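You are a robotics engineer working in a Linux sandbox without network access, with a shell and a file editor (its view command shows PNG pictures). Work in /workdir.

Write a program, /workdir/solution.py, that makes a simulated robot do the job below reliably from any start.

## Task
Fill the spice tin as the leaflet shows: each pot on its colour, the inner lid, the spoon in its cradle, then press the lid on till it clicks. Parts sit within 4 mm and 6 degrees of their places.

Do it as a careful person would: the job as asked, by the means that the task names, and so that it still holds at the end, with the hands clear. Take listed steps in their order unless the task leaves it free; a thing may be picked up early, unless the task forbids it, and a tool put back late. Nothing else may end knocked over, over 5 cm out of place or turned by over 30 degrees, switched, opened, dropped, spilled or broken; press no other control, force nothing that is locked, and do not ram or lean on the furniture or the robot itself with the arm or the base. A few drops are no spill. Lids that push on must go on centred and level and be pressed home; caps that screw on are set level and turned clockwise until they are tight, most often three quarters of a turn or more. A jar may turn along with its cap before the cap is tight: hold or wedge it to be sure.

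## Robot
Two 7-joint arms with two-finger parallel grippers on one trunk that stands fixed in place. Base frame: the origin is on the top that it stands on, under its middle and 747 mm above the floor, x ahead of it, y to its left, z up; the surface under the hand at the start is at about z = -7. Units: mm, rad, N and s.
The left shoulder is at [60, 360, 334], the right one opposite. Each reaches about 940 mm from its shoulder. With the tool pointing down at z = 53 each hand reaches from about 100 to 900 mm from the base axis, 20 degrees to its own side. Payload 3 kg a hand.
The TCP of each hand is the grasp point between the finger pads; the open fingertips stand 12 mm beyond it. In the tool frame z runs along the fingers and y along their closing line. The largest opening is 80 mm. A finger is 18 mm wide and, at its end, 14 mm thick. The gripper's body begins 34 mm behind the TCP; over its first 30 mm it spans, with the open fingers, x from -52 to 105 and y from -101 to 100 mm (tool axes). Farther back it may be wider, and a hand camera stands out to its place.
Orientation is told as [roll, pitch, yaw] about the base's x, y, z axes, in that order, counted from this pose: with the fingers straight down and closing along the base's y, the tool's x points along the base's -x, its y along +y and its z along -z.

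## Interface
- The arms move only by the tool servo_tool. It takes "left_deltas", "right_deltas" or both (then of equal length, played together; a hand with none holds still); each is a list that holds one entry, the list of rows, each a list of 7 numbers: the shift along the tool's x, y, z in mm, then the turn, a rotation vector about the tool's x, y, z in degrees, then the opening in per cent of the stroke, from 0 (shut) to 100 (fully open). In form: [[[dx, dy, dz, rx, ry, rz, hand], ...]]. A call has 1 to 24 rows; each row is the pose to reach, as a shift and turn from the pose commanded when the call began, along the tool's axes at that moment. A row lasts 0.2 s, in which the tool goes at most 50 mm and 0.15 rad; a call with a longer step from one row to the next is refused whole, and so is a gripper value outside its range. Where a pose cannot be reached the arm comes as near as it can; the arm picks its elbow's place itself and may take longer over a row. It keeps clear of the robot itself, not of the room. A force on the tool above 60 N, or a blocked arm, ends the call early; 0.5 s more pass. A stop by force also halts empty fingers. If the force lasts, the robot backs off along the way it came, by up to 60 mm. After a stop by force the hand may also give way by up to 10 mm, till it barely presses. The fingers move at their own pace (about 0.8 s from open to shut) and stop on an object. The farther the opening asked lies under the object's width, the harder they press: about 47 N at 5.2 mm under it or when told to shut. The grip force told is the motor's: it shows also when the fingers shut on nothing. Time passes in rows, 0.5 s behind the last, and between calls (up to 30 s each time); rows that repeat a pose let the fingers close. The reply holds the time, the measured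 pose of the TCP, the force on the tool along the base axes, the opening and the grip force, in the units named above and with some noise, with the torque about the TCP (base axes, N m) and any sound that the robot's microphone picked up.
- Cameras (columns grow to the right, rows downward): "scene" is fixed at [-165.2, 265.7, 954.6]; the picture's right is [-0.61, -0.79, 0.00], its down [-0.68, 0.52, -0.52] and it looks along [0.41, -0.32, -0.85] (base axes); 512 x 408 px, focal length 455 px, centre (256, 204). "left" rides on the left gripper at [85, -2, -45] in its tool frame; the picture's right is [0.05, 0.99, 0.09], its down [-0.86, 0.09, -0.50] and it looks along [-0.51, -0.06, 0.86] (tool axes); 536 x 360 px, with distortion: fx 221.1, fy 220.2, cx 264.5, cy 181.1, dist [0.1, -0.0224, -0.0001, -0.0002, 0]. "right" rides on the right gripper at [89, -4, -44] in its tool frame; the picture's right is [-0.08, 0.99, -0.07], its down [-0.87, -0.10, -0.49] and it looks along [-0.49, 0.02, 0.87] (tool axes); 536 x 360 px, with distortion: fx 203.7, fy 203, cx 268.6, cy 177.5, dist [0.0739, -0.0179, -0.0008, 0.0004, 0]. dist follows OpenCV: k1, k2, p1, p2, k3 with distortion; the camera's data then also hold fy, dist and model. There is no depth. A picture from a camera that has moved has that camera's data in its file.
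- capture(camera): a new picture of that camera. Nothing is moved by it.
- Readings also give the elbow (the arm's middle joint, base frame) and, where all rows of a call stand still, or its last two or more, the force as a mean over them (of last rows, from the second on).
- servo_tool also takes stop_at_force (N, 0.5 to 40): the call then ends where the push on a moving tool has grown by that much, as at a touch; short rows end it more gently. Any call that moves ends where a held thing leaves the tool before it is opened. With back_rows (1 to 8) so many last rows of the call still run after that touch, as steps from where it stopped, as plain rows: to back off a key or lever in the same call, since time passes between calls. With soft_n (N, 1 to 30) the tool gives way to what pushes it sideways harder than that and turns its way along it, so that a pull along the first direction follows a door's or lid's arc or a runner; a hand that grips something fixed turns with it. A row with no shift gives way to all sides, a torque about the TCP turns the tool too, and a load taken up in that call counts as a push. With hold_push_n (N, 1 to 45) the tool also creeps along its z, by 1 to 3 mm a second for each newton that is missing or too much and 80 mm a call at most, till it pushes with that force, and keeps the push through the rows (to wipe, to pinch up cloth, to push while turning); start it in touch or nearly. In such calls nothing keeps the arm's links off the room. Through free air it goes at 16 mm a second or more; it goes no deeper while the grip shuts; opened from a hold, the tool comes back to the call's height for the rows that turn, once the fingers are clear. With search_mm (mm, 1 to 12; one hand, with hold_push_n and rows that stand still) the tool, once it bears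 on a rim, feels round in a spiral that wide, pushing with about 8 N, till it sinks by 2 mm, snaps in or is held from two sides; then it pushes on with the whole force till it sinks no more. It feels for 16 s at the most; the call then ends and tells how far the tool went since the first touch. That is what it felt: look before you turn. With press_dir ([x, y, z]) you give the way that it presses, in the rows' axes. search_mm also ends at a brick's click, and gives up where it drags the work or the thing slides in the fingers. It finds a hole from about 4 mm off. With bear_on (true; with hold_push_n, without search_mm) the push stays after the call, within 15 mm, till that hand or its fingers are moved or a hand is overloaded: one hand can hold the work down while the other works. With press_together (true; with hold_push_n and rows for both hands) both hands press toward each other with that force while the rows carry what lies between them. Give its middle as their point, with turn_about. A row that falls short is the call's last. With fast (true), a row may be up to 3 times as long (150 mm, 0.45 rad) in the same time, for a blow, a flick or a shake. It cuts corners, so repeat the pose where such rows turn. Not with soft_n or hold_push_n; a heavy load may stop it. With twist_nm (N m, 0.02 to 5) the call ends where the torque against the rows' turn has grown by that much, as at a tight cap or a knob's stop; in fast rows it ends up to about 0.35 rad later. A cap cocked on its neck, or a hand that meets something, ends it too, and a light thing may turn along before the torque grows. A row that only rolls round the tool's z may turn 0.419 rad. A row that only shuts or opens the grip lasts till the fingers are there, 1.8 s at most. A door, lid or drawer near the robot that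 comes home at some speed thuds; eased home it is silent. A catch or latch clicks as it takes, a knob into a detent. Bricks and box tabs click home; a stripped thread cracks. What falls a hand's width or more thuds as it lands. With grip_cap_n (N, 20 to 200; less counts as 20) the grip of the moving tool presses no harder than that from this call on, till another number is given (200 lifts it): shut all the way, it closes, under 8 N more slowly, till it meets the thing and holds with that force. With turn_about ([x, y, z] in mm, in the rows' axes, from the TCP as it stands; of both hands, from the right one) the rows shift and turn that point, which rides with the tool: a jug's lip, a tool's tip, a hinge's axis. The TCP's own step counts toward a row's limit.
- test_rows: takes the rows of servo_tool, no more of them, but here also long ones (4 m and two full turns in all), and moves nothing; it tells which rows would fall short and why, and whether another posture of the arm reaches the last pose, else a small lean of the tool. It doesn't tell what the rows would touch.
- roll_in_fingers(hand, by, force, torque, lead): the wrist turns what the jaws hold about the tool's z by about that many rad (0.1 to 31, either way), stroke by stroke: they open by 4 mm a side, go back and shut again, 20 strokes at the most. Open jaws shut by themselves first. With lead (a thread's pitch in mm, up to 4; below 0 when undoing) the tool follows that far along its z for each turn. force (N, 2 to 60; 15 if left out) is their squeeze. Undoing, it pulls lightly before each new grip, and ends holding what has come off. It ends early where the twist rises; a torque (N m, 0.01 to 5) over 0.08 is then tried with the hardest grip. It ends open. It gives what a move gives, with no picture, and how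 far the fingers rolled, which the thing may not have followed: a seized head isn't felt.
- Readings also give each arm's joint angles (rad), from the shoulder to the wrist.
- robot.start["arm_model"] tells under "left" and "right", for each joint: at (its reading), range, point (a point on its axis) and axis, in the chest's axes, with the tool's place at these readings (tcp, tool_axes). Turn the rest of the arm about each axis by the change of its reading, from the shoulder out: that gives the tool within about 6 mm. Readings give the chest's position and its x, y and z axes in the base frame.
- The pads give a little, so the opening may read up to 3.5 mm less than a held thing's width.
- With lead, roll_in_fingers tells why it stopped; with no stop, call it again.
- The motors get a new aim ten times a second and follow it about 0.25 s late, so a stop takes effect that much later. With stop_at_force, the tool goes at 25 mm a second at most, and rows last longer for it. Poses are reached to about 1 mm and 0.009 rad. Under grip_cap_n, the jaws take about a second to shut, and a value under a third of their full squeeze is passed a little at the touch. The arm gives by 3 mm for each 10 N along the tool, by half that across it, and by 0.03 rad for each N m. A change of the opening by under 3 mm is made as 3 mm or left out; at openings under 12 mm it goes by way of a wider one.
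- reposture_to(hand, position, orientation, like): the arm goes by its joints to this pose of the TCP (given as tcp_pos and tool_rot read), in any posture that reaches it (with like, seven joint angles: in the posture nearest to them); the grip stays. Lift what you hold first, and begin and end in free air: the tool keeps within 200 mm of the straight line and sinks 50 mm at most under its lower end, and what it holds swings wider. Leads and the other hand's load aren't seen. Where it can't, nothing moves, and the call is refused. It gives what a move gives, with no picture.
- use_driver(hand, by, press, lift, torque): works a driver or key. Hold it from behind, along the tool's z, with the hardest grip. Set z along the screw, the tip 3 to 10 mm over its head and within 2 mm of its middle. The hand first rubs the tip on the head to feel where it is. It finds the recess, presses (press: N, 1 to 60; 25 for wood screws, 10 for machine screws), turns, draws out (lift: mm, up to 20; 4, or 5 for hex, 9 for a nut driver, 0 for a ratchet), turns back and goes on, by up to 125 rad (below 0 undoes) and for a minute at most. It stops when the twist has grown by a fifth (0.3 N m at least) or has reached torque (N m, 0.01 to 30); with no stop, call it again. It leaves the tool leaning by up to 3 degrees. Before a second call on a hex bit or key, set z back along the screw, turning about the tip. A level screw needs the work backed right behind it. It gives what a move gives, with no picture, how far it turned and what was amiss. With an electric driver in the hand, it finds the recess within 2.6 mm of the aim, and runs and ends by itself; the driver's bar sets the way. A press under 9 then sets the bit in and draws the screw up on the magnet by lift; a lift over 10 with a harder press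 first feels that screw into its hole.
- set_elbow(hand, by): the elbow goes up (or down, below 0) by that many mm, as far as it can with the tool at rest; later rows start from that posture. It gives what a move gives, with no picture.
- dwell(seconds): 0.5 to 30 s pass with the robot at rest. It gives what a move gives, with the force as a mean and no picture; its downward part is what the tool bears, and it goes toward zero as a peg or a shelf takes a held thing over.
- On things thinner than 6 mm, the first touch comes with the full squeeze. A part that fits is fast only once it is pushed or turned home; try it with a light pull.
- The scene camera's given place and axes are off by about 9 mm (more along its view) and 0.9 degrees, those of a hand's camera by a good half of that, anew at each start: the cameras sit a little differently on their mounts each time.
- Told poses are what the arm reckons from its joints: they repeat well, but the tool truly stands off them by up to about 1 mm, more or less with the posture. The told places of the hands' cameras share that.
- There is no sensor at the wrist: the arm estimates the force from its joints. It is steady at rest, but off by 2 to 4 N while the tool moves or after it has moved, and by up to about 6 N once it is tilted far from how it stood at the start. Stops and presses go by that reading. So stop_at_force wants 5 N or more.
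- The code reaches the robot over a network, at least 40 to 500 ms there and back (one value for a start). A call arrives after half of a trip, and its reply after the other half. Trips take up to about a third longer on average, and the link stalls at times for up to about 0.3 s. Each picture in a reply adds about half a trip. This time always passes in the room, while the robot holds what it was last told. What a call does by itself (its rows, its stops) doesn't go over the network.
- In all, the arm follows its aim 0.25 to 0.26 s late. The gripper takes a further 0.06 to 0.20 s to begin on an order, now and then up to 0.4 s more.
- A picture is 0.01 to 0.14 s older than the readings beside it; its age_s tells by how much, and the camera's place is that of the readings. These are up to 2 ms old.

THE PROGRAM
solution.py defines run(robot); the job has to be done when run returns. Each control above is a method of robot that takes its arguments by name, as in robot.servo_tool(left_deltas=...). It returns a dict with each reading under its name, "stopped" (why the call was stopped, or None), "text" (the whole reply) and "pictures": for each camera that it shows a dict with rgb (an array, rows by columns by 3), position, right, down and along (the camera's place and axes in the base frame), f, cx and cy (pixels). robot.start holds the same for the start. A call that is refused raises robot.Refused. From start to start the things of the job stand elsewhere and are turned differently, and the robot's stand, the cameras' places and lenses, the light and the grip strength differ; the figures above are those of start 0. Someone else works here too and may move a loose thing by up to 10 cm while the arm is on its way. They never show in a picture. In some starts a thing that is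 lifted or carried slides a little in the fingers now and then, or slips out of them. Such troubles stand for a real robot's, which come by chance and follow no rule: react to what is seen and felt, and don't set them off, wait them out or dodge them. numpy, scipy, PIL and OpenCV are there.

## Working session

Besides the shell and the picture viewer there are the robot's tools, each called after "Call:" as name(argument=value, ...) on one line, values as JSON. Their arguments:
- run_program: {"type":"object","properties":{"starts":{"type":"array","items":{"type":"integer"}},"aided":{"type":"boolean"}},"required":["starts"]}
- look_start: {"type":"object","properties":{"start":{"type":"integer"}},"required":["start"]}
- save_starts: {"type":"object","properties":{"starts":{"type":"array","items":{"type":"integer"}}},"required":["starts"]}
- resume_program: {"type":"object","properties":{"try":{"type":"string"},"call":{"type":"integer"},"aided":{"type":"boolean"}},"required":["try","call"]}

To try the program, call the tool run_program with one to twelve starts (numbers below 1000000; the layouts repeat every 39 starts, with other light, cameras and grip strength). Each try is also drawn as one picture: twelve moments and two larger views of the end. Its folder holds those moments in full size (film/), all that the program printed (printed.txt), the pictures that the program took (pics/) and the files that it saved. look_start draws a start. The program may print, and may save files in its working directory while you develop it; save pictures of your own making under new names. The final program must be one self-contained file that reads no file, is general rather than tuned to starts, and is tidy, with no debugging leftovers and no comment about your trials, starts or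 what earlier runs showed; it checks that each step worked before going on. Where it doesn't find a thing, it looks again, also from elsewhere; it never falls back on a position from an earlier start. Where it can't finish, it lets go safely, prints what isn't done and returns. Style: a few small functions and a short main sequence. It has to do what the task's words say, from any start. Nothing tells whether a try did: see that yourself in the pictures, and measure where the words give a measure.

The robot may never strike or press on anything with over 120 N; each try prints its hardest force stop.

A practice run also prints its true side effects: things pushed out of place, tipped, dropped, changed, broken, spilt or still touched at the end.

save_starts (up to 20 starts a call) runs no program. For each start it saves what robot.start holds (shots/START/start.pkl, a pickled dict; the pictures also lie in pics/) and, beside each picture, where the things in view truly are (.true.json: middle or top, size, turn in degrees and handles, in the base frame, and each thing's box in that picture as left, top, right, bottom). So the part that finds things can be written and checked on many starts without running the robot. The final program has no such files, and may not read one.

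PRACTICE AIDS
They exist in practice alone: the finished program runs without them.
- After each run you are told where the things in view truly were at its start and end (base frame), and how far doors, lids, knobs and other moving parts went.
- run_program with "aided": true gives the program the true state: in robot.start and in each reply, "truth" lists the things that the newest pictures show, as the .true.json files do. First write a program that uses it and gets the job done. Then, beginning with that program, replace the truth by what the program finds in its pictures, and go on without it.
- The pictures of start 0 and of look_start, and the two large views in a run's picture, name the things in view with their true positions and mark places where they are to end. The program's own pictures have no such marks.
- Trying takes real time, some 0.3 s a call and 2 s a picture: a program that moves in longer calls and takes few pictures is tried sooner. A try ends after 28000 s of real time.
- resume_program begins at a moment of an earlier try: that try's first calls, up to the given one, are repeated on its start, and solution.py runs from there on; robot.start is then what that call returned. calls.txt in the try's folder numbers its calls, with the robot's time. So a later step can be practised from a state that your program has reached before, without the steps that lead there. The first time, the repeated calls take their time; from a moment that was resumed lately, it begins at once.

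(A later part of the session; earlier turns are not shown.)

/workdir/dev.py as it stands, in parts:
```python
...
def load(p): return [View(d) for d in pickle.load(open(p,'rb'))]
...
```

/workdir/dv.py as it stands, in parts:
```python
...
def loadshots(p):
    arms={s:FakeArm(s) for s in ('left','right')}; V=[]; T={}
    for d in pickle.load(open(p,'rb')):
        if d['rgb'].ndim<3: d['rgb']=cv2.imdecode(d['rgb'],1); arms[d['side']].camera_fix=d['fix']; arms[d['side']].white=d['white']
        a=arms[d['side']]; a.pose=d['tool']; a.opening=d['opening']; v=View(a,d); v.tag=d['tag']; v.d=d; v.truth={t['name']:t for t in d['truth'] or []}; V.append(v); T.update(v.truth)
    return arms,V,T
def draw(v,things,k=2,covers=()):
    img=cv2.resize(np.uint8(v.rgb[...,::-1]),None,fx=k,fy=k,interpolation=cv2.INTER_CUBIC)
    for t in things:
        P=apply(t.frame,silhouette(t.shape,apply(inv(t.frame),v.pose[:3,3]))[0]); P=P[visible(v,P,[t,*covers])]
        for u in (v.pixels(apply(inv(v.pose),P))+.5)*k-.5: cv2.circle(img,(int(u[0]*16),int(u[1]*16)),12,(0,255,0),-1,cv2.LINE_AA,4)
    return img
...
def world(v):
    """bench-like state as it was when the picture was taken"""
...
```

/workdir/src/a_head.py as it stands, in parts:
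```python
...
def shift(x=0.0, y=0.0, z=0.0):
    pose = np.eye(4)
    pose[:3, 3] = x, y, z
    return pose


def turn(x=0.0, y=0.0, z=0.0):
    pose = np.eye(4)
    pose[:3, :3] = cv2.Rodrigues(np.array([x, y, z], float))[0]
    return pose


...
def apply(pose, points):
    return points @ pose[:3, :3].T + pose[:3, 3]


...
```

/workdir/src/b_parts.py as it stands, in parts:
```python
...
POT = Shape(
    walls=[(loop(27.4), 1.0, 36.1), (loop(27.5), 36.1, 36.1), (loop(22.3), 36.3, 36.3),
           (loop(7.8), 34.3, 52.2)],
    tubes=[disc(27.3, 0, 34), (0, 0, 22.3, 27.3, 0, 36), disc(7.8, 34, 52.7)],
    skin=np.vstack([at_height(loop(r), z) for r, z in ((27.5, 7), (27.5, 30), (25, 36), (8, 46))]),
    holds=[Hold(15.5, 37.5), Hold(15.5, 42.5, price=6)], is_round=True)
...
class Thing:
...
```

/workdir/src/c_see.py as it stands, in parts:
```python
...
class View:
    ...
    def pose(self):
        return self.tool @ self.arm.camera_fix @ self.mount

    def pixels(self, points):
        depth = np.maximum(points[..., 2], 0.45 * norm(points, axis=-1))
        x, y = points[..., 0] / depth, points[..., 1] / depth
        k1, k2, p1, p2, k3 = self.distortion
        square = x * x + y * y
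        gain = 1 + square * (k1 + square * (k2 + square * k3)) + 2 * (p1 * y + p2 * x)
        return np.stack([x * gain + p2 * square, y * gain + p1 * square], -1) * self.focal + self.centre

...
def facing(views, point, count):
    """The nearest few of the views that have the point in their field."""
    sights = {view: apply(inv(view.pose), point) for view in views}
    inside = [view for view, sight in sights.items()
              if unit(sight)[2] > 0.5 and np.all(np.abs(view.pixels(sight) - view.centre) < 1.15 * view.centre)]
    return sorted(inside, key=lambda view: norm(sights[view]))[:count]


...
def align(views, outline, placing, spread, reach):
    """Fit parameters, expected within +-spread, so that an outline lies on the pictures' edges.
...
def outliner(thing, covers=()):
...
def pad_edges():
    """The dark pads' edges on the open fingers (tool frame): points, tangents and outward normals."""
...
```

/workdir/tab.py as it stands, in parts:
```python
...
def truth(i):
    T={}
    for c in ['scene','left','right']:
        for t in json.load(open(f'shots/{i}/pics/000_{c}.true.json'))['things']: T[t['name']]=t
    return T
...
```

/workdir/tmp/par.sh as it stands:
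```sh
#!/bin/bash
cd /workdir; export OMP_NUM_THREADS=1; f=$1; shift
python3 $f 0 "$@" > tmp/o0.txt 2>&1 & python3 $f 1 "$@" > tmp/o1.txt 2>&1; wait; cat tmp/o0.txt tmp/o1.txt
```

Call:
run_program(starts=[38,14,22,0,2,5,6,8,9,10], aided=true)

```text
start 38: the program ran to its end; ended at 494 s after 377 calls; force stops 0; side effects: none; picture: runs/028_start38/film.png
truly, at the start (base frame, mm): yellow spice pot middle [235.0, 81.0, 33.0], turned -44.0 degrees; red spice pot middle [354.0, 262.0, 33.0], turned -144.0 degrees; green spice pot middle [468.0, 233.0, 33.0], turned -174.0 degrees; black spice pot middle [459.0, 40.0, 33.0], turned -108.0 degrees; blue spice pot middle [449.0, -73.0, 33.0], turned 25.0 degrees; orange spice pot middle [351.0, 161.0, 33.0], turned 50.0 degrees; purple spice pot middle [249.0, 239.0, 33.0], turned 107.0 degrees; flat inner lid middle [347.0, -322.0, 15.0], turned 179.0 degrees; brass spice spoon middle [198.0, -281.0, 17.0], turned 85.0 degrees; spice tin lid middle [229.0, -555.0, 28.0], turned -4.0 degrees; leaflet middle [606.0, -191.0, 126.0], turned -95.0 degrees; white prep board middle [323.0, -164.0, 3.0], turned -95.0 degrees; steel spice tin middle [301.0, -82.0, 43.0], turned -95.0 degrees
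truly, at the end (base frame, mm): flat inner lid middle [301.0, -83.0, 76.0], turned -96.0 degrees; brass spice spoon middle [252.0, -78.0, 77.0], turned -95.0 degrees; spice tin lid middle [300.0, -82.0, 93.0], turned 68.0 degrees; steel spice tin middle [300.0, -82.0, 43.0], turned -95.0 degrees; white prep board middle [323.0, -164.0, 3.0], turned -95.0 degrees; wooden tasting tray middle [621.0, 754.0, 3.0], turned -91.0 degrees; white spoon middle [611.0, 744.0, 3.0], turned -76.0 degrees; leaflet middle [606.0, -191.0, 126.0], turned -95.0 degrees; blue ramekin middle [716.0, 819.0, 19.0], turned -95.0 degrees
Done: the tin is filled and its lid has clicked home.

start 14: the program ran to its end; ended at 789 s after 557 calls; force stops 0; side effects: none; picture: runs/028_start14/film.png
truly, at the start (base frame, mm): yellow spice pot middle [486.0, -8.0, 38.0], turned -170.0 degrees; red spice pot middle [131.0, 248.0, 33.0], turned 153.0 degrees; green spice pot middle [267.0, 302.0, 38.0], turned -72.0 degrees; black spice pot middle [383.0, 358.0, 26.0], turned 119.0 degrees; blue spice pot middle [414.0, 190.0, 38.0], turned -154.0 degrees; orange spice pot middle [159.0, 186.0, 38.0], turned -90.0 degrees; purple spice pot middle [419.0, 272.0, 38.0], turned 92.0 degrees; flat inner lid middle [437.0, -258.0, 20.0], turned 10.0 degrees; brass spice spoon middle [261.0, -250.0, 22.0], turned -83.0 degrees; spice tin lid middle [326.0, -469.0, 33.0], turned -32.0 degrees; leaflet middle [644.0, -80.0, 132.0], turned -84.0 degrees
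truly, at the end (base frame, mm): flat inner lid middle [318.0, -38.0, 80.0], turned -84.0 degrees; brass spice spoon middle [270.0, -42.0, 81.0], turned -83.0 degrees; spice tin lid middle [319.0, -38.0, 97.0], turned -16.0 degrees; steel spice tin middle [319.0, -38.0, 48.0], turned -83.0 degrees; white prep board middle [357.0, -112.0, 9.0], turned -83.0 degrees; wooden tasting tray middle [431.0, 858.0, 9.0], turned -84.0 degrees; leaflet middle [644.0, -80.0, 132.0], turned -84.0 degrees
Done: the tin is filled and its lid has clicked home.

start 22: the program ran to its end; ended at 521 s after 377 calls; force stops 0; side effects: none; picture: runs/028_start22/film.png
truly, at the start (base frame, mm): yellow spice pot middle [356.0, 173.0, 36.0], turned -90.0 degrees; red spice pot middle [440.0, 203.0, 36.0], turned -175.0 degrees; green spice pot middle [424.0, 382.0, 25.0], turned -48.0 degrees; black spice pot middle [219.0, 320.0, 36.0], turned -36.0 degrees; blue spice pot middle [248.0, 144.0, 36.0], turned -46.0 degrees; orange spice pot middle [349.0, 294.0, 36.0], turned 37.0 degrees; purple spice pot middle [318.0, 395.0, 25.0], turned 105.0 degrees; flat inner lid middle [370.0, -224.0, 20.0], turned -179.0 degrees; spice tin lid middle [238.0, -479.0, 29.0], turned 5.0 degrees; leaflet middle [614.0, -85.0, 132.0], turned -91.0 degrees; steel spice tin middle [302.0, -6.0, 46.0], turned -91.0 degrees; white prep board middle [329.0, -81.0, 9.0], turned -91.0 degrees
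truly, at the end (base frame, mm): flat inner lid middle [304.0, -6.0, 76.0], turned -91.0 degrees; brass spice spoon middle [258.0, -4.0, 77.0], turned -91.0 degrees; spice tin lid middle [303.0, -6.0, 92.0], turned 64.0 degrees; steel spice tin middle [303.0, -6.0, 46.0], turned -91.0 degrees; white prep board middle [330.0, -81.0, 9.0], turned -91.0 degrees; leaflet middle [614.0, -85.0, 132.0], turned -91.0 degrees; white spoon middle [552.0, 900.0, 9.0], turned -89.0 degrees; wooden tasting tray middle [563.0, 907.0, 9.0], turned -104.0 degrees; blue ramekin middle [636.0, 927.0, 24.0], turned -91.0 degrees
Done: the tin is filled and its lid has clicked home.

start 0: the program ran to its end; ended at 504 s after 366 calls; force stops 0; side effects: none; picture: runs/028_start0/film.png
truly, at the start (base frame, mm): yellow spice pot middle [266.0, 57.0, 33.0], turned -82.0 degrees; red spice pot middle [343.0, 222.0, 33.0], turned 108.0 degrees; green spice pot middle [206.0, 200.0, 33.0], turned -145.0 degrees; black spice pot middle [373.0, 127.0, 33.0], turned 120.0 degrees; blue spice pot middle [491.0, 21.0, 33.0], turned -176.0 degrees; orange spice pot middle [469.0, 185.0, 33.0], turned 12.0 degrees; purple spice pot middle [372.0, 312.0, 22.0], turned 144.0 degrees; flat inner lid middle [421.0, -303.0, 14.0], turned 163.0 degrees; brass spice spoon middle [260.0, -284.0, 16.0], turned -88.0 degrees; spice tin lid middle [268.0, -535.0, 25.0], turned 90.0 degrees; leaflet middle [654.0, -156.0, 126.0], turned -88.0 degrees; white prep board middle [362.0, -157.0, 2.0], turned -88.0 degrees; steel spice tin middle [331.0, -82.0, 44.0], turned -88.0 degrees
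truly, at the end (base frame, mm): yellow spice pot middle [392.0, -114.0, 37.0], turned -75.0 degrees; red spice pot middle [389.0, -46.0, 37.0], turned 37.0 degrees; orange spice pot middle [334.0, -151.0, 37.0], turned -32.0 degrees; purple spice pot middle [331.0, -83.0, 37.0], turned 139.0 degrees; flat inner lid middle [331.0, -82.0, 79.0], turned -88.0 degrees; brass spice spoon middle [280.0, -84.0, 80.0], turned -86.0 degrees; spice tin lid middle [331.0, -82.0, 97.0], turned 153.0 degrees; steel spice tin middle [331.0, -82.0, 44.0], turned -88.0 degrees; white prep board middle [362.0, -157.0, 2.0], turned -88.0 degrees; wooden tasting tray middle [520.0, 845.0, 4.0], turned -91.0 degrees; leaflet middle [654.0, -156.0, 126.0], turned -88.0 degrees
Done: the tin is filled and its lid has clicked home.

start 2: the program ran to its end; ended at 473 s after 363 calls; force stops 0; side effects: none; picture: runs/028_start2/film.png
truly, at the start (base frame, mm): yellow spice pot middle [409.0, 351.0, 22.0], turned 87.0 degrees; red spice pot middle [135.0, 57.0, 29.0], turned 7.0 degrees; green spice pot middle [436.0, 72.0, 34.0], turned -70.0 degrees; black spice pot middle [283.0, 300.0, 28.0], turned -164.0 degrees; blue spice pot middle [402.0, 143.0, 34.0], turned 80.0 degrees; orange spice pot middle [130.0, 151.0, 29.0], turned -1.0 degrees; purple spice pot middle [298.0, 160.0, 34.0], turned -11.0 degrees; flat inner lid middle [412.0, -259.0, 17.0], turned 141.0 degrees; brass spice spoon middle [225.0, -260.0, 19.0], turned -87.0 degrees; spice tin lid middle [287.0, -456.0, 30.0], turned -126.0 degrees; leaflet middle [613.0, -121.0, 129.0], turned -88.0 degrees; white prep board middle [325.0, -134.0, 5.0], turned -87.0 degrees; steel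 spice tin middle [293.0, -61.0, 45.0], turned -87.0 degrees
truly, at the end (base frame, mm): green spice pot middle [290.0, 2.0, 38.0], turned -20.0 degrees; blue spice pot middle [239.0, -96.0, 38.0], turned 76.0 degrees; purple spice pot middle [293.0, -61.0, 38.0], turned -7.0 degrees; flat inner lid middle [294.0, -61.0, 77.0], turned -88.0 degrees; brass spice spoon middle [244.0, -63.0, 78.0], turned -88.0 degrees; spice tin lid middle [293.0, -61.0, 94.0], turned -89.0 degrees; steel spice tin middle [293.0, -61.0, 45.0], turned -87.0 degrees; white prep board middle [325.0, -134.0, 5.0], turned -87.0 degrees; leaflet middle [613.0, -121.0, 129.0], turned -88.0 degrees; wooden tasting tray middle [466.0, 875.0, 6.0], turned -96.0 degrees; blue ramekin middle [563.0, 893.0, 21.0], turned -87.0 degrees
Done: the tin is filled and its lid has clicked home.

start 5: the program ran to its end; ended at 526 s after 366 calls; force stops 0; side effects: none; picture: runs/028_start5/film.png
truly, at the start (base frame, mm): yellow spice pot middle [421.0, 461.0, 37.0], turned 69.0 degrees; red spice pot middle [481.0, 344.0, 37.0], turned 127.0 degrees; green spice pot middle [499.0, 248.0, 37.0], turned -51.0 degrees; black spice pot middle [285.0, 486.0, 37.0], turned 103.0 degrees; blue spice pot middle [501.0, 553.0, 25.0], turned -71.0 degrees; orange spice pot middle [294.0, 371.0, 37.0], turned 58.0 degrees; purple spice pot middle [389.0, 550.0, 25.0], turned 85.0 degrees; flat inner lid middle [422.0, -40.0, 20.0], turned 17.0 degrees; brass spice spoon middle [245.0, -29.0, 22.0], turned -95.0 degrees; spice tin lid middle [260.0, -221.0, 33.0], turned -100.0 degrees; leaflet middle [649.0, 57.0, 132.0], turned -95.0 degrees; white prep board middle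 [366.0, 83.0, 9.0], turned -95.0 degrees; steel spice tin middle [345.0, 161.0, 47.0], turned -95.0 degrees
truly, at the end (base frame, mm): spice tin lid middle [345.0, 163.0, 94.0], turned -96.0 degrees; steel spice tin middle [345.0, 163.0, 47.0], turned -95.0 degrees; white prep board middle [366.0, 83.0, 9.0], turned -95.0 degrees; green t-shirt middle [369.0, -585.0, 2.0], its own corners (two of the hem, then the upper outer ends) [[199.0, -775.0, 2.0], [499.0, -803.0, 2.0], [607.0, -506.0, 3.0], [149.0, -463.0, 3.0]], the middle of its top edge [385.0, -406.0, 2.0], 100% lying open; leaflet middle [649.0, 57.0, 132.0], turned -95.0 degrees
Done: the tin is filled and its lid has clicked home.

start 6: the program ran to its end; ended at 495 s after 374 calls; force stops 0; side effects: none; picture: runs/028_start6/film.png
truly, at the start (base frame, mm): yellow spice pot middle [497.0, 271.0, 26.0], turned 14.0 degrees; red spice pot middle [367.0, 200.0, 26.0], turned -47.0 degrees; green spice pot middle [500.0, 177.0, 26.0], turned -16.0 degrees; black spice pot middle [350.0, 316.0, 21.0], turned 143.0 degrees; blue spice pot middle [520.0, 89.0, 26.0], turned -31.0 degrees; orange spice pot middle [198.0, 174.0, 21.0], turned 133.0 degrees; purple spice pot middle [281.0, 179.0, 26.0], turned -163.0 degrees; flat inner lid middle [438.0, -216.0, 10.0], turned -63.0 degrees; brass spice spoon middle [261.0, -233.0, 12.0], turned -92.0 degrees; spice tin lid middle [289.0, -526.0, 20.0], turned -1.0 degrees; leaflet middle [662.0, -107.0, 123.0], turned -92.0 degrees; white prep board middle [375.0, -115.0, -1.0], turned -92.0 degrees; steel spice tin middle [348.0, -40.0, 36.0], turned -92.0 degrees
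truly, at the end (base frame, mm): flat inner lid middle [347.0, -41.0, 67.0], turned -92.0 degrees; brass spice spoon middle [302.0, -38.0, 67.0], turned -93.0 degrees; spice tin lid middle [348.0, -40.0, 82.0], turned 21.0 degrees; steel spice tin middle [348.0, -40.0, 36.0], turned -92.0 degrees; white prep board middle [375.0, -115.0, -1.0], turned -92.0 degrees; wooden tasting tray middle [601.0, 839.0, 1.0], turned -90.0 degrees; white spoon middle [591.0, 828.0, 1.0], turned -75.0 degrees; leaflet middle [662.0, -107.0, 123.0], turned -92.0 degrees; blue ramekin middle [689.0, 881.0, 17.0], turned -90.0 degrees
Done: the tin is filled and its lid has clicked home.

start 8: the program ran to its end; ended at 672 s after 404 calls; force stops 0; side effects: none; picture: runs/028_start8/film.png
truly, at the start (base frame, mm): yellow spice pot middle [347.0, 386.0, 26.0], turned 133.0 degrees; red spice pot middle [202.0, 188.0, 38.0], turned 103.0 degrees; green spice pot middle [231.0, 304.0, 38.0], turned 108.0 degrees; black spice pot middle [465.0, 164.0, 38.0], turned 169.0 degrees; blue spice pot middle [385.0, 221.0, 38.0], turned 85.0 degrees; orange spice pot middle [493.0, 44.0, 38.0], turned -21.0 degrees; purple spice pot middle [311.0, 165.0, 38.0], turned 44.0 degrees; flat inner lid middle [467.0, -196.0, 20.0], turned 61.0 degrees; brass spice spoon middle [298.0, -210.0, 19.0], turned 81.0 degrees; spice tin lid middle [335.0, -388.0, 33.0], turned -128.0 degrees; leaflet middle [660.0, -63.0, 132.0], turned -86.0 degrees; steel spice tin middle [338.0, -8.0, 49.0], turned -85.0 degrees; white prep board middle [373.0, -84.0, 8.0], turned -85.0 degrees
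truly, at the end (base frame, mm): black spice pot middle [278.0, 20.0, 42.0], turned -171.0 degrees; orange spice pot middle [343.0, -74.0, 42.0], turned 40.0 degrees; purple spice pot middle [338.0, -8.0, 42.0], turned 46.0 degrees; flat inner lid middle [336.0, -8.0, 82.0], turned -85.0 degrees; brass spice spoon middle [287.0, -10.0, 83.0], turned -85.0 degrees; spice tin lid middle [338.0, -8.0, 99.0], turned -112.0 degrees; steel spice tin middle [338.0, -8.0, 49.0], turned -85.0 degrees; white prep board middle [373.0, -83.0, 8.0], turned -85.0 degrees; leaflet middle [660.0, -63.0, 132.0], turned -86.0 degrees; wooden tasting tray middle [490.0, 928.0, 9.0], turned -87.0 degrees; blue ramekin middle [581.0, 954.0, 25.0], turned -85.0 degrees
Done: the tin is filled and its lid has clicked home.

start 9: the program ran to its end; ended at 530 s after 367 calls; force stops 0; side effects: none; picture: runs/028_start9/film.png
truly, at the start (base frame, mm): yellow spice pot middle [403.0, 262.0, 34.0], turned 6.0 degrees; red spice pot middle [357.0, 180.0, 34.0], turned 102.0 degrees; green spice pot middle [432.0, 374.0, 23.0], turned -82.0 degrees; black spice pot middle [276.0, 270.0, 34.0], turned -16.0 degrees; blue spice pot middle [503.0, 200.0, 34.0], turned -159.0 degrees; orange spice pot middle [253.0, 176.0, 34.0], turned 160.0 degrees; purple spice pot middle [299.0, 364.0, 23.0], turned -39.0 degrees; flat inner lid middle [424.0, -246.0, 18.0], turned -132.0 degrees; brass spice spoon middle [250.0, -229.0, 19.0], turned -90.0 degrees; spice tin lid middle [292.0, -430.0, 30.0], turned 148.0 degrees; leaflet middle [639.0, -114.0, 130.0], turned -89.0 degrees; steel spice tin middle [331.0, -28.0, 44.0], turned -90.0 degrees; white prep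 board middle [360.0, -104.0, 6.0], turned -90.0 degrees
truly, at the end (base frame, mm): spice tin lid middle [331.0, -26.0, 91.0], turned 143.0 degrees; white prep board middle [360.0, -104.0, 6.0], turned -90.0 degrees; green t-shirt middle [425.0, -770.0, 0.0], its own corners (two of the hem, then the upper outer ends) [[275.0, -975.0, -1.0], [576.0, -974.0, 0.0], [655.0, -668.0, 0.0], [195.0, -669.0, 0.0]], the middle of its top edge [425.0, -589.0, -1.0], 100% lying open; leaflet middle [639.0, -114.0, 130.0], turned -89.0 degrees
Done: the tin is filled and its lid has clicked home.

start 10: the program ran to its end; ended at 614 s after 474 calls; force stops 0; side effects: none; picture: runs/028_start10/film.png
truly, at the start (base frame, mm): yellow spice pot middle [291.0, 227.0, 32.0], turned -88.0 degrees; red spice pot middle [358.0, 259.0, 32.0], turned 57.0 degrees; green spice pot middle [439.0, 204.0, 32.0], turned 20.0 degrees; black spice pot middle [312.0, 403.0, 21.0], turned -113.0 degrees; blue spice pot middle [226.0, 145.0, 32.0], turned -96.0 degrees; orange spice pot middle [500.0, 77.0, 32.0], turned -169.0 degrees; purple spice pot middle [230.0, 257.0, 32.0], turned 139.0 degrees; flat inner lid middle [418.0, -204.0, 16.0], turned -10.0 degrees; spice tin lid middle [276.0, -429.0, 28.0], turned 66.0 degrees; leaflet middle [648.0, -61.0, 128.0], turned -89.0 degrees; white prep board middle [361.0, -69.0, 4.0], turned -89.0 degrees; steel spice tin middle [331.0, 8.0, 43.0], turned -89.0 degrees
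truly, at the end (base frame, mm): spice tin lid middle [331.0, 11.0, 91.0], turned 67.0 degrees; steel spice tin middle [331.0, 11.0, 43.0], turned -88.0 degrees; green t-shirt middle [440.0, -733.0, -2.0], its own corners (two of the hem, then the upper outer ends) [[294.0, -941.0, -3.0], [595.0, -934.0, -2.0], [668.0, -627.0, -2.0], [208.0, -636.0, -2.0]], the middle of its top edge [436.0, -552.0, -3.0], 100% lying open; white prep board middle [361.0, -69.0, 4.0], turned -89.0 degrees; leaflet middle [648.0, -61.0, 128.0], turned -89.0 degrees
Done: the tin is filled and its lid has clicked home.
```

```bash
cd /workdir && ./lg.py 028 | cut -c1-520
cat > tmp/fin.py <<'EOF'
"""true final offsets, from the newest truth of each part before it was covered"""
import sys,glob,pickle,numpy as np
np.set_printoptions(precision=1,suppress=True,linewidth=200)
W=dict(zip('purple orange yellow red green black blue'.split(),np.r_[[(0,0)],63.4*np.c_[np.cos(np.arange(6)*np.pi/3),np.sin(np.arange(6)*np.pi/3)]]))
def R(d): a=np.radians(d); return np.array([[np.cos(a),-np.sin(a)],[np.sin(a),np.cos(a)]])
for run in sorted(glob.glob('runs/%s_*'%sys.argv[1])):
    out={}
    for d in pickle.load(open(run+'/shots.pkl','rb')):
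        T={t['name']:t for t in d['truth'] or []}; s=d['scale']; tin=T.get('steel spice tin')
        if not s or not tin: continue
        for c,w in W.items():
            p=T.get(c+' spice pot')
            if p: out[c[:3]]='%.1f'%np.linalg.norm(np.subtract(p['centre'],tin['centre'])[:2]-R(tin['yaw'])@w*s)+('/t%d'%p['tilt'] if p['tilt']>1 else '')
        i,p=T.get('flat inner lid'),T.get('brass spice spoon')
        if i: out['inner']='%.1f/%.0f/t%d'%(np.linalg.norm(np.subtract(i['centre'],tin['centre'])[:2]),(i['yaw']-tin['yaw']+180)%360-180,i['tilt'])
        if i and p: out['spoon']='%s vs tin %s/%.0f/t%d'%(R(-i['yaw'])@np.subtract(p['centre'],i['centre'])[:2]-(0,-48*s),R(-tin['yaw'])@np.subtract(p['centre'],tin['centre'])[:2]-(0,-48*s),(p['yaw']-i['yaw']+180)%360-180,p['tilt'])
    print(run[9:],' '.join(v if len(k)==3 else k+' '+v for k,v in out.items()))
EOF
python3 tmp/fin.py 028
```

```text
== 028_start0
 ~ ~ ~ s1.086/sc0.87 ~ ~ ~ s1.084/sc0.84 [lid c[ 267.4 -534.9 21.1] yaw3.7 tilt3.2 ERR [-0.6 0.1 -3.9] ttilt 4 (52.6s)]
81 pur: L dz0.8 | 146 red: L dz0.2 | 179 yel: L dz1.1 | 212 ora: L dz0.9 | 246 gre: R ~ ~ dz0.1 {#41 green ok sc0.71 mm0.46 e0.5 dt0}
287 blu: R dz0.0 | 321 bla: R dz0.5 | 367 inn: R dz0.4 | 404 spo: R dz2.2 | 449 lid: R {#70 lid ok sc0.71 mm0.22 e3.6 dt1} dz0.6 (heard: snap) END 503.7 cpu 73.9
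== 028_start10
 ~ ~ ~ s0.986/sc0.84 ~ ~ ~ s0.988/sc0.78 [purple pot c[229.6 258.8 34.9] yaw2.8 tilt0.0 ERR [-0.4 1.8 2.9] ttilt 0]
82 pur: R ~ ~ {#18 purple ok sc0.65 mm0.10 e2.9 dt0} {#19 purple ok sc0.74 mm0.22 e2.9 dt0} dz1.3 {#22 tin ok sc0.47 mm0.25 e1.5 dt0}
150 red: R dz4.9 | 180 yel: R dz1.2 | 212 ora: R SLIP <SEEK #38 T orange e1 tilt0/0> R dz1.4
278 gre: R dz0.9 | 308 blu: R dz1.2 | 338 bla: R dz1.1 | 380 inn: R dz0.8 {#67 tin ok sc0.43 mm0.25 e1.5 dt0} =1.8/0.5
415 spo: L ~ ~ {#68 spoon ok sc0.46 mm0.13 e2.7 dt0} {#69 spoon ok sc0.50 mm0.24 e2.2 dt0} dz1.4 =2.4/0.2 =0.7/2.2
467 lid: L {#77 lid ok sc0.89 mm0.27 e2.6 dt1} {#78 lid ok sc0.51 mm0.37 e1.7 dt0} {#79 lid held ok sc0.52 mm-1.00 e2.0 dt0} JAM6.8 {#80 lid held ok sc0.47 mm-1.00 e2.1 dt0} dz5.1 {#82 lid ok sc0.76 mm0.10 e2.9 dt0} NOT1.8/0.3 <SEEK #85 T lid e2 tilt0/0> NOT2.4/0.0 left STOPOVER lid [345.3 249.8 4.9] c25 {#86 lid ok sc0.73 mm0.21 e2.1 dt0} {#87 lid ok sc0.78 mm0.23 e2.1 dt0} dz-0.5 L dz0.6 (heard: snap) END 613.9 cpu 86.7
== 028_start14
 ~ ~ ~ s1.006/sc0.88 ~ ~ ~ s1.006/sc0.82 | 83 pur: L {#19 tin ok sc0.53 mm0.25 e0.8 dt0} dz1.3 {#21 tin ok sc0.51 mm0.25 e0.5 dt0}
147 red: R ~ ~ t2 t1 ~ t3 !!165.1 right arm can't move red pot!! <SEEK #26 T red e1 tilt19/20> - right STOPOVER ora [230.8 192.7 10.7] c24 dz0.4 left STOPOVER red [310.2 202.3 10.7] c62 ~ ~ t8 ~ !!253.2 left arm stopped: out of reach!! <SEEK #38 T red e0 tilt19/20> left STOPOVER red [319.8 122.8 10.7] c53 !!288.9 left arm can't move red pot!! <SEEK #43 T red e0 tilt19/20> - ~ left STOPOVER red [319.8 122.8 10.7] c58 t8 ~ !!334.5 left arm stopped: out of reach!! <SEEK #50 T red e1 tilt19/20> - ~ right STOPOVER red [
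441 yel: R dz0.7 | 475 ora: R dz0.5 | 510 gre: R dz1.1 | 545 blu: R dz0.7 | 580 bla: R dz0.2 | 626 inn: R dz0.1 | 666 spo: L ~ ~ {#96 spoon ok sc0.52 mm0.07 e0.9 dt0} dz3.3
722 lid: R ~ ~ dz-0.2 (heard: snap) END 789.1 cpu 94.9
== 028_start2
 ~ ~ ~ s1.001/sc0.79 ~ ~ ~ s1.001/sc0.81 | 79 pur: L dz0.4 | 140 red: R ~ ~ {#24 tin ok sc0.44 mm0.25 e2.1 dt0} dz2.3 =2.2/0.0
180 yel: R dz1.1 | 213 ora: R dz0.7 | 244 gre: R dz1.2 | 275 blu: R dz1.4 | 305 bla: R dz0.8 | 347 inn: R dz0.6 | 381 spo: R {#61 spoon ok sc0.47 mm0.21 e1.0 dt0} dz3.1 {#65 spoon ok sc0.44 mm0.21 e0.9 dt0}
423 lid: R dz0.6 (heard: snap) END 473.1 cpu 77.7
== 028_start22
 ~ ~ ~ s0.942/sc0.83 ~ ~ ~ s0.943/sc0.83 [lid c[ 237.3 -478.3 26. ] yaw17.5 tilt5.7 ERR [-0.7 0.7 -3. ] ttilt 5 (55.8s)]
90 pur: L dz0.7 | 156 red: L dz0.3 | 190 yel: L dz0.9 | 223 ora: L dz0.0 | 256 gre: L dz0.7 | 290 blu: L dz-0.0 {#47 blue ok sc0.68 mm0.49 e0.8 dt0}
322 bla: R ~ ~ dz0.5 | 374 inn: R dz0.5 | 409 spo: L ~ ~ {#62 spoon ok sc0.51 mm0.17 e0.5 dt0} dz3.1
459 lid: R ~ ~ {#71 lid ok sc0.77 mm0.12 e2.9 dt1} dz-0.1 (heard: snap) END 521.2 cpu 76.7
== 028_start38
 ~ ~ ~ s1.025/sc0.84 ~ ~ ~ s1.026/sc0.86 [spoon c[ 198.1 -277.8 20.1] yaw85.4 tilt0.0 ERR [0.1 3.2 3.1] dyaw 0.4 ttilt 0]
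74 pur: R ~ ~ dz0.3 | 143 red: R dz-0.1 | 175 yel: R dz-0.2 | 207 ora: R dz0.2 | 239 gre: R dz0.3 {#41 green ok sc0.76 mm0.46 e0.5 dt0}
271 blu: R dz-0.2 | 302 bla: R {#49 black held ok sc0.53 mm-1.00 e0.4 dt1} dz0.1
343 inn: R dz-0.2 | 377 spo: L ~ ~ {#61 spoon ok sc0.66 mm0.19 e3.0 dt0} {#63 spoon held ok sc0.59 mm-1.00 e3.5 dt0} dz5.7 =2.0/0.5
431 lid: R ~ ~ dz0.5 (heard: snap) END 494.3 cpu 72.7
== 028_start5
 ~ ~ ~ s0.967/sc0.84 ~ ~ ~ s0.966/sc0.82 | 84 pur: L dz1.1 | 152 red: L dz0.3 | 188 yel: L dz0.5 | 225 ora: R ~ ~ dz0.6 | 267 gre: R dz1.1 | 302 blu: L ~ ~ dz0.1 | 345 bla: L dz0.7 | 393 inn: L dz0.6 | 432 spo: L {#60 spoon ok sc0.50 mm0.12 e0.5 dt0} {#61 spoon ok sc0.54 mm0.10 e0.9 dt0} dz3.3
476 lid: L {#71 lid held ok sc0.54 mm-1.00 e1.9 dt0} dz0.8 (heard: snap) END 526.1 cpu 74.5
== 028_start6
 ~ ~ ~ s0.946/sc0.81 ~ ~ ~ s0.945/sc0.87 [lid c[ 288.1 -525.5 16.3] yaw6.6 tilt4.3 ERR [-0.9 0.5 -3.7] ttilt 5 (56.1s)]
79 pur: L dz0.0 | 141 red: L dz0.3 | 173 yel: L dz0.3 | 207 ora: R ~ ~ dz0.6 | 246 gre: R dz0.3 | 278 blu: R dz0.5 | 310 bla: R dz0.8 | 353 inn: R dz0.2 | 386 spo: L ~ ~ {#61 spoon ok sc0.47 mm0.14 e0.6 dt0} dz2.5
434 lid: R ~ ~ {#70 lid ok sc0.77 mm0.13 e3.1 dt1} dz-0.0 (heard: snap) END 495.4 cpu 77.1
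== 028_start8
 ~ ~ ~ s1.030/sc0.84 ~ ~ ~ s1.030/sc0.87 | 104 pur: L dz0.9 | 172 red: R ~ ~ dz0.1 | 221 yel: R dz0.7 | 262 ora: R dz0.6 | 303 gre: R dz0.0 | 343 blu: R dz0.1 | 383 bla: R JAM6.1 dz0.5 | 448 inn: R dz0.6 | 495 spo: right STOPOVER spo [257.8 225.6 10.3] c22 {#63 spoon ok sc0.54 mm0.14 e1.9 dt5} {#64 spoon ok sc0.58 mm0.31 e1.9 dt5} {#65 spoon held ok sc0.70 mm-1.00 e1.8 dt5} dz3.9 R dz3.2 =1.8/0.4
602 lid: R dz0.4 (heard: snap) END 671.6 cpu 83.3
== 028_start9
 ~ ~ ~ s0.960/sc0.84 ~ ~ ~ s0.960/sc0.86 | 85 pur: L dz-0.6 | 154 red: L dz-0.3 | 189 yel: L dz-0.1 | 225 ora: L dz-0.2 | 259 gre: L dz0.4 | 295 blu: L dz0.0 | 332 bla: R ~ ~ dz1.2 | 385 inn: R dz0.7 | 423 spo: L ~ ~ {#61 spoon ok sc0.42 mm0.15 e0.9 dt0} {#62 spoon ok sc0.46 mm0.17 e1.0 dt0} dz1.9
477 lid: L {#72 lid held ok sc0.48 mm-1.00 e0.8 dt0} dz1.1 (heard: snap) END 529.6 cpu 78.4
start0 1.0 0.7 0.4 0.5 0.9 0.4 0.6 inner 0.0/0/t0 spoon [0.2 1. ] vs tin [0.2 1. ]/2/t0
start10 1.0 1.8 0.5 0.9 1.4 2.1 1.5 inner 2.2/-1/t0 spoon [-0.8 -0.6] vs tin [-2.7 -1.5]/0/t0
start14 0.0 1.1 1.1 0.4 0.4 0.3 0.6 inner 1.0/-1/t0 spoon [-1.   0.1] vs tin [-2.  -0.9]/1/t0
start2 0.0 0.8 0.5 0.5 0.5 1.3 0.9 inner 1.0/-1/t0 spoon [ 0.3 -2. ] vs tin [-0.6 -1. ]/0/t0
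start22 0.0 0.3 0.8 0.3 1.1 0.8 0.7 inner 1.0/0/t0 spoon [-1.2 -0.8] vs tin [-1.2  0.2]/0/t0
start38 1.0 0.4 0.8 0.5 1.3 0.4 1.5 inner 1.4/-1/t0 spoon [ 0.1 -0. ] vs tin [0.2 1.1]/1/t0
start5 1.0 0.3 0.9 1.0 1.9 1.5 1.0 inner 0.0/0/t0 spoon [-0.1  1.2] vs tin [-0.1  1.2]/0/t0
start6 1.0 0.9 0.3 0.9 0.1 1.1 0.9 inner 1.4/0/t0 spoon [-1.4  0.3] vs tin [-0.4 -0.7]/-1/t0
start8 0.0 1.2 0.6 0.7 0.3 0.9 0.7 inner 2.0/0/t0 spoon [-2.3  0.5] vs tin [-2.5 -1.5]/0/t0
start9 1.4 1.5 0.6 0.8 0.9 0.8 1.7 inner 1.0/-1/t0 spoon [-0.2  0.1] vs tin [-1.   1.1]/1/t0
```

```bash
cd /workdir && sed -n '/PUT lid/,/SEEK/p' runs/028_start10/log.txt | sed 's/ q \[[^]]*\]//' | cut -c1-190; grep -n "measure\|tin c" runs/028_start10/log.txt | cut -c1-150 | sed -n '1,8p;17,30p'
```

```text
 467.7 PUT lid
 467.7   seated? False [443.9   0. ] (0.0s)
 467.7   move left (0.1s)
 470.1      servo l [341.5  -6.9 236.1] rot [  0.  20. -52.] F [-0.9 -0.2  2.1] w 20.0 
 470.1   track #76 ok sc0.85 mm0.25 tin c[330.8   9.6  41.5] yaw-88.7 tilt0.0 ERR [-0.2  0.6 -1.5] dyaw 0.3 ttilt 0 (0.4s)
 474.2      servo l [ 277.5 -427.8  145.7] rot [   0.  -20. -113.] F [-0.3  0.9  0.6] w 44.8 
 474.2   track #77 ok sc0.89 mm0.27 lid c[ 274.4 -430.    25.4] yaw4.8 tilt2.0 ERR [-1.6 -1.  -2.6] ttilt 1 (0.1s)
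 476.4      servo l [ 274.7 -430.4  144.9] rot [  -0.  -26. -115.] F [-1.3  0.3  0. ] w 44.8 
 480.1      servo l [ 279.2 -418.4   73.3] rot [   0.  -26. -115.] F [-2.3  0.4  1.6] w 44.8 
 480.1   track #78 ok sc0.51 mm0.37 lid c[ 274.3 -430.    26.7] yaw2.8 tilt1.5 ERR [-1.7 -1.  -1.3] ttilt 1 (0.1s)
 482.5      servo l [ 274.  -430.3   45.8] rot [  -0.  -27. -117.] F [-1.1  1.   1.9] w 44.8 
 483.9      servo l [ 274.1 -430.3   45.7] rot [  -0.  -27. -117.] F [-1.4  1.   2.2] w 28.9 
 484.9      servo l [ 274.  -430.6   57.6] rot [  -0.  -27. -117.] F [-0.5  0.4 -1.4] w 28.9 
 486.6      servo l [ 274.2 -430.4  144.8] rot [  -0.  -27. -117.] F [-1.4 -0.4 -1.6] w 28.9 
 491.4      servo l [331.4   9.6 146.5] rot [  -0.  -28. -119.] F [-1.2 -1.4 -0.1] w 28.9 
 491.4   track held #79 ok sc0.52 mm-1.00 lid c[331.    9.5 127.5] yaw-89.0 tilt0.2 ERR [-2.  -1.5 -0.5] ttilt 0 (0.1s)
 493.0      servo l [331.3   9.1 126.2] rot [  -0.  -28. -119.] F [-0.5 -1.6  1.6] w 28.9 
 494.8      servo l [331.6   9.8 117.2] rot [  -0.  -29. -119.] F [-1.5 -1.4  1. ] w 28.9 
 496.1      servo l [330.7   9.7 115.7] rot [  -0.  -28. -119.] F [-3.1 -2.   1.3] w 28.9 stopped in row 4 (left hand): TOUCH
 496.1   lower JAM dz 6.8 (0.1s)
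 497.2      servo l [330.5  10.3 145.4] rot [  -0.  -27. -119.] F [-0.9 -0.7 -1. ] w 28.9 
 497.2   track held #80 ok sc0.47 mm-1.00 lid c[329.9   9.9 126.7] yaw-88.9 tilt0.5 ERR [-2.1 -2.1 -0.3] ttilt 1 (0.1s)
 498.7      servo l [332.1   8.9 125.2] rot [  -0.  -27. -119.] F [-0.9  0.4  0.8] w 28.9 
 500.3      servo l [331.6  10.  117.7] rot [  -0.  -27. -119.] F [0.7 0.5 3.2] w 28.9 
 501.9      servo l [330.3   9.7 113.7] rot [   0.  -27. -119.] F [-1.3 -1.3  0.7] w 28.9 stopped in row 5 (left hand): TOUCH
 501.9   lower ok dz 5.1 (0.1s)
 502.7      servo l [330.4   9.8 113.8] rot [   0.  -27. -119.] F [-2.  -1.2  0.7] w 28.9 
 506.2      servo l [331.1   9.8 113.5] rot [   0.  -27. -119.] F [-3.3  0.1  5.4] w 28.9 stopped in row 14 (left hand): TOUCH
 507.2      servo l [331.1   9.9 113.5] rot [   0.  -27. -119.] F [-2.9 -2.9 10.4] w 28.9 
 510.4      servo l [331.6  10.6 113.2] rot [  -0.  -26. -119.] F [-3.3 -1.1  4.4] w 28.9 stopped in row 13 (left hand): TOUCH
 511.6      servo l [331.5  10.6 112.9] rot [   0.  -27. -119.] F [-6.3 -2.3 14.6] w 28.9 
 514.9      servo l [331.6  11.2 112.7] rot [   0.  -27. -119.] F [-1.3 -0.3  3.2] w 28.9 stopped in row 13 (left hand): TOUCH
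 516.2      servo l [332.3  11.4 112.6] rot [   0.  -26. -119.] F [-0.5 -0.2  1.5] w 37.7 
 517.2      servo l [337.   22.  134.6] rot [   0.  -26. -119.] F [-1.  -0.6  0.1] w 37.7 
 518.3      servo l [336.8  21.6 145.5] rot [   0.  -26. -119.] F [ 0.2 -0.8 -1.8] w 37.7 
 518.3   track #82 ok sc0.76 mm0.10 lid c[329.1   9.2  89.9] yaw-99.7 tilt0.3 ERR [-2.9 -1.8 -2.1] ttilt 0 (0.2s)
 518.3   seated? False [1.8 0.3] (0.0s)
 521.6      servo l [344.   -9.2 210.5] rot [  0.  20. -52.] F [0.1 0.8 1.7] w 37.7 
 527.3      servo l [366.1   4.6 246.3] rot [  0.   5. 172.] F [ 0.1 -0.7  0.4] w 37.7 
 532.9      servo l [347.7  13.4 249. ] rot [-10.  11. -20.] F [-0.6 -0.4  0.9] w 37.7 
 534.7      servo l [345.2  15.4 249.3] rot [-1. 20. 22.] F [0.2 0.  3.3] w 37.7 
 534.7   SEEK #85 True lid c[331.5  12.   89.9] yaw5.7 tilt0.0 ERR [-0.5  1.  -2.1] ttilt 0 (0.5s)
11:  21.4   measure s0.986 sc0.84 tin c[330.5   9.   41.8] yaw31.2 tilt0.0 ERR [-0.5  1.  -1.2] dyaw 120.2 ttilt 0 (0.4s)
28:  82.4   measure s0.988 sc0.78 tin c[330.4   9.5  41.5] yaw31.2 tilt0.0 ERR [-0.6  1.5 -1.5] dyaw 120.2 ttilt 0 (1.0s)
30:         found tin c[330.4   9.5  41.5] yaw-88.8 tilt0.0 ERR [-0.6  1.5 -1.5] dyaw 0.2 ttilt 0
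57: 139.2   track #20 ok sc0.59 mm0.25 tin c[330.5   9.2  41.5] yaw-88.7 tilt0.0 ERR [-0.5  1.2 -1.5] dyaw 0.3 ttilt 0 (0.2s)
68: 150.4   track #22 ok sc0.47 mm0.25 tin c[330.5   9.4  41.5] yaw-88.7 tilt0.0 ERR [-0.5  1.4 -1.5] dyaw 0.3 ttilt 0 (0.4s)
83: 169.7   track #25 ok sc0.76 mm0.25 tin c[331.2   9.4  41.5] yaw-88.5 tilt0.0 ERR [ 0.2  1.4 -1.5] dyaw 0.5 ttilt 0 (0.2s)
94: 180.4   track #27 ok sc0.71 mm0.25 tin c[331.3   9.1  41.5] yaw-88.4 tilt0.0 ERR [ 0.3  0.1 -1.5] dyaw 0.6 ttilt 0 (0.5s)
109: 201.6   track #30 ok sc0.63 mm0.25 tin c[330.    9.8  41.5] yaw-88.3 tilt0.0 ERR [-1.   0.8 -1.5] dyaw 0.7 ttilt 0 (0.3s)
207: 326.6   track #51 ok sc0.72 mm0.25 tin c[331.7   9.8  41.5] yaw-88.3 tilt0.0 ERR [ 0.7  0.8 -1.5] dyaw 0.7 ttilt 0 (0.4s)
218: 338.4   track #53 ok sc0.67 mm0.25 tin c[331.8   9.7  41.5] yaw-88.4 tilt0.0 ERR [ 0.8  0.7 -1.5] dyaw 0.6 ttilt 0 (0.8s)
233: 359.9   track #56 ok sc0.73 mm0.25 tin c[330.6  10.   41.5] yaw-88.7 tilt0.0 ERR [-0.4  1.  -1.5] dyaw 0.3 ttilt 0 (0.5s)
244: 371.4   track #58 ok sc0.61 mm0.25 tin c[330.6  10.2  41.5] yaw-88.6 tilt0.0 ERR [-0.4  1.2 -1.5] dyaw 0.4 ttilt 0 (0.9s)
288: 384.4   track #62 ok sc0.78 mm0.25 tin c[330.6   9.7  41.5] yaw-88.6 tilt0.0 ERR [-0.4  0.7 -1.5] dyaw 0.4 ttilt 0 (0.6s)
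309: 415.5   track #67 ok sc0.43 mm0.25 tin c[331.    9.5  41.5] yaw-88.5 tilt0.0 ERR [ 0.   0.5 -1.5] dyaw 0.5 ttilt 0 (0.7s)
327: 447.4   track #70 ok sc0.56 mm0.25 tin c[330.5   8.9  41.5] yaw-88.6 tilt0.0 ERR [-0.5 -0.1 -1.5] dyaw 0.4 ttilt 0 (0.4s)
340: 458.4   track #72 ok sc0.61 mm0.25 tin c[330.3   8.7  41.5] yaw-88.7 tilt0.0 ERR [-0.7 -0.3 -1.5] dyaw 0.3 ttilt 0 (0.7s)
359: 470.1   track #76 ok sc0.85 mm0.25 tin c[330.8   9.6  41.5] yaw-88.7 tilt0.0 ERR [-0.2  0.6 -1.5] dyaw 0.3 ttilt 0 (0.4s)
423: 569.2   track #91 ok sc0.87 mm0.25 tin c[331.4  11.7  41.5] yaw-88.6 tilt0.0 ERR [-0.6  0.7 -1.5] dyaw -0.6 ttilt 0 (0.4s)
```

```bash
cd /workdir && cat > tmp/c1.py <<'EOF'
"""residual camera error: refit mount (6 dof) + tin pose on all views that show the empty/partly filled tin"""
import sys; sys.path.insert(0,'/workdir')
from dv import *
for k,run in enumerate(sorted(sum((glob.glob('runs/%s*'%a) for a in sys.argv[2:]),[]))):
    if k%2!=int(sys.argv[1]): continue
    arms,V,T=loadshots(run+'/shots.pkl'); out=run[5:]; s=V[-1].d['scale']
    for side,arm in arms.items():
        items=[]
        for v in V:
            if v.arm is not arm: continue
            for n,t in v.truth.items():
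                if 'spice pot' in n and t['tilt']==0 and 'steel spice tin' in v.truth and norm(np.subtract(t['centre'],v.truth['steel spice tin']['centre'])[:2])>130 and t['centre'][2]<50:
                    p=Thing(n,POT,s); p.pose=shift(*np.subtract(t['centre'],(0,0,p.height/2)))
                    if facing([v],p.middle,1) and norm(p.middle-v.pose[:3,3])<300:
                        w=copy.copy(v); w.thing=p; items.append(w)
        if len(items)<6: out+=' %s few'%side; continue
        x,sc=align(items,lambda v,pl:outliner(v.thing)(v,pl),lambda x,v:inv(v.tool@shift(*x[:3])@turn(*x[3:])@arm.camera_fix@v.mount)@v.thing.frame,np.array([3,3,3,.01,.01,.01]),4)
        out+=' | %s n%d sc%.2f d%s r%s fix %s %s'%(side[0],len(items),sc,x[:3].round(1),np.degrees(x[3:]).round(1),arm.camera_fix[:3,3].round(1),np.degrees(cv2.Rodrigues(arm.camera_fix[:3,:3])[0].ravel()).round(1))
    print(out)
EOF
time tmp/par.sh tmp/c1.py 027 028
```

```text
027_start1 | l n28 sc0.70 d[ 0.6  0.4 -0.5] r[ 0.  0. -0.] fix [-0.9  4.1  2.7] [-0.1  0.2  0.2] | r n17 sc0.68 d[ 0.5 -0.9 -0.8] r[-0.2 -0.1 -0. ] fix [-1.8  2.5  1.6] [-0.2  0.6 -0.2]
027_start16 | l n14 sc0.75 d[ 0.4  1.5 -0.5] r[ 0.3 -0.2  0.2] fix [ 0.2 -2.9  2.6] [-0.3 -0.4 -0.6] | r n27 sc0.67 d[ 0.2 -0.  -0.9] r[-0.   0.   0.1] fix [ 0.6 -0.6 -0.2] [ 0.2 -0.  -0.1]
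027_start22 | l n43 sc0.61 d[ 0.3  0.1 -0.2] r[-0.  -0.2  0. ] fix [-2.   2.6 -1.1] [ 0.1 -0.7 -0.2] right few
027_start32 | l n23 sc0.69 d[ 0.1 -0.5  0.5] r[-0.  -0.1  0.1] fix [-3.5  4.6 13. ] [0.1 0.5 0.2] | r n19 sc0.75 d[-0.   0.4 -0.2] r[ 0.1  0.1 -0.1] fix [ 3.4  2.8 -3.4] [0.4 0.4 0.1]
027_start36 | l n24 sc0.66 d[-0.2  0.4  0.1] r[ 0.2 -0.  -0. ] fix [9.1 1.8 0.2] [-0.3  0.3  0.2] | r n35 sc0.58 d[ 0.8 -0.4  0.1] r[-0.1 -0.2 -0. ] fix [ 1.   6.1 -1.6] [-0.2 -0.5 -0.4]
028_start0 | l n46 sc0.63 d[-0.4 -0.3  0.3] r[-0. -0. -0.] fix [-2.9  2.   6.6] [ 0.6 -0.5 -0. ] | r n19 sc0.68 d[-0.1 -0.1  0.1] r[0.1 0.1 0.1] fix [-3.4 -6.3 -4.2] [-0.2 -0.  -0.3]
028_start14 | l n31 sc0.73 d[-0.1  0.4 -0.6] r[0.2 0.  0.1] fix [ 2.1 -1.2  6.7] [-0.  -0.1 -0.3] | r n63 sc0.67 d[ 0.5 -0.4 -1.2] r[-0.  -0.1  0.1] fix [-4.9  4.8 10.4] [-0.4 -0.  -0.2]
028_start22 | l n43 sc0.65 d[ 0.2  0.2 -0.3] r[-0.  -0.2  0.1] fix [-2.   2.4 -1. ] [ 0.1 -0.7 -0.2] right few
028_start5 | l n29 sc0.72 d[ 0.9  1.  -0.4] r[ 0.3 -0.   0. ] fix [ 5.1 -2.2  3.1] [0.3 0.3 0.1] | r n9 sc0.64 d[ 0.6  1.  -0. ] r[ 0.2 -0.1 -0.3] fix [-3.7 -0.6  0.4] [-0.  -0.  -0.4]
028_start8 | l n18 sc0.70 d[ 0.8  0.5 -0. ] r[ 0.1 -0.2  0.1] fix [-0.9  6.4 -2.1] [ 0.1  0.2 -0.5] | r n38 sc0.66 d[ 0.5  0.2 -0.7] r[ 0.1 -0.   0. ] fix [ 4.2 -1.  -1.7] [-0.3  0.1 -0.1]
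027_start14 | l n24 sc0.71 d[ 0.3  0.3 -0.5] r[ 0.2 -0.  -0. ] fix [ 2.1 -1.2  6.7] [-0.1 -0.1 -0.3] | r n40 sc0.69 d[ 0.3 -0.7 -1.1] r[-0. -0.  0.] fix [-5.   4.7 10.7] [-0.4 -0.  -0.1]
027_start21 | l n35 sc0.62 d[ 1.3 -0.1 -0.6] r[-0.  -0.2 -0. ] fix [-1.8  5.3  1.3] [-0.1  0.1 -0.2] | r n10 sc0.68 d[ 0.4  0.2 -0.2] r[ 0.1 -0.2 -0.1] fix [ 0.4 -0.3 -6.4] [-0.  -0.3  0.4]
027_start27 | l n43 sc0.55 d[-0.8 -0.  -0.8] r[0.1 0.2 0. ] fix [ 5.3  0.5 -4.5] [-0.4  0.1  0.3] right few
027_start35 | l n63 sc0.59 d[-0.7  0.1 -0.4] r[0.1 0.2 0.2] fix [-0.5  1.8  0.2] [-0.1  0.1  0.3] right few
027_start38 left few | r n88 sc0.62 d[ 0.1  0.1 -1.5] r[0.1 0.1 0. ] fix [ 2.2 -2.2 -4.9] [-0.1 -0.2  0. ]
028_start10 left few | r n57 sc0.60 d[ 0.4 -0.3  0.3] r[-0.  -0.   0.1] fix [-1.2  1.8 -0.9] [ 0.3 -0.2 -0.4]
028_start2 | l n10 sc0.76 d[ 0.9  0.4 -0.6] r[ 0.2 -0.2  0.1] fix [ 2.8  2.2 -2. ] [-0.1 -0.3  0.1] | r n16 sc0.53 d[0.8 0.2 0.1] r[ 0.  -0.3 -0.1] fix [1.9 3.3 2.9] [-0.6 -0.1 -0.8]
028_start38 left few | r n65 sc0.60 d[-0.1  0.2 -1.4] r[ 0.1  0.2 -0.1] fix [ 2.3 -2.1 -5. ] [-0.1 -0.2  0.1]
028_start6 | l n21 sc0.78 d[-0.  -0.2 -0.1] r[ 0.   0.1 -0. ] fix [-1.1 -1.2  0.2] [ 0.  -0.8  0.4] | r n9 sc0.80 d[ 0.5  0.2 -0.2] r[ 0.1 -0.2 -0.1] fix [2.5 4.3 2.6] [-0.6 -0.2  0. ]
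028_start9 | l n42 sc0.69 d[ 0.   0.1 -0.6] r[-0.1 -0.   0. ] fix [1.3 1.5 0.5] [ 0.  -0.5 -0.2] right few
real	0m11.228s
user	0m19.013s
sys	0m2.387s
```

```bash
cd /workdir && cat > tmp/c2.py <<'EOF'
import sys; sys.path.insert(0,'/workdir')
from dv import *
arms,V,T=loadshots('runs/028_start10/shots.pkl'); a=arms['left']; fixl=a.camera_fix
print(a.camera_fix[:3,3],np.degrees(cv2.Rodrigues(a.camera_fix[:3,:3])[0].ravel()))
L=[v for v in V[:18] if v.arm is a]; v=L[-2]
b=world(V[18]); a.camera_fix=fixl
img=draw(v,[b.tin]); P=apply(inv(v.pose)@v.tool,pad_edges()[0])
for u in (v.pixels(P)+.5)*2-.5: cv2.circle(img,(int(u[0]*16),int(u[1]*16)),14,(0,0,255),-1,cv2.LINE_AA,4)
b=world(V[79]); lid=b.T['lid']; img2=draw(V[79],[lid])
cv2.imwrite('tmp/a.png',np.vstack([img,img2]))
EOF
python3 tmp/c2.py
```

```text
[-1.99 -5.63 -1.08] [ 0.2  -0.41  0.38]
```

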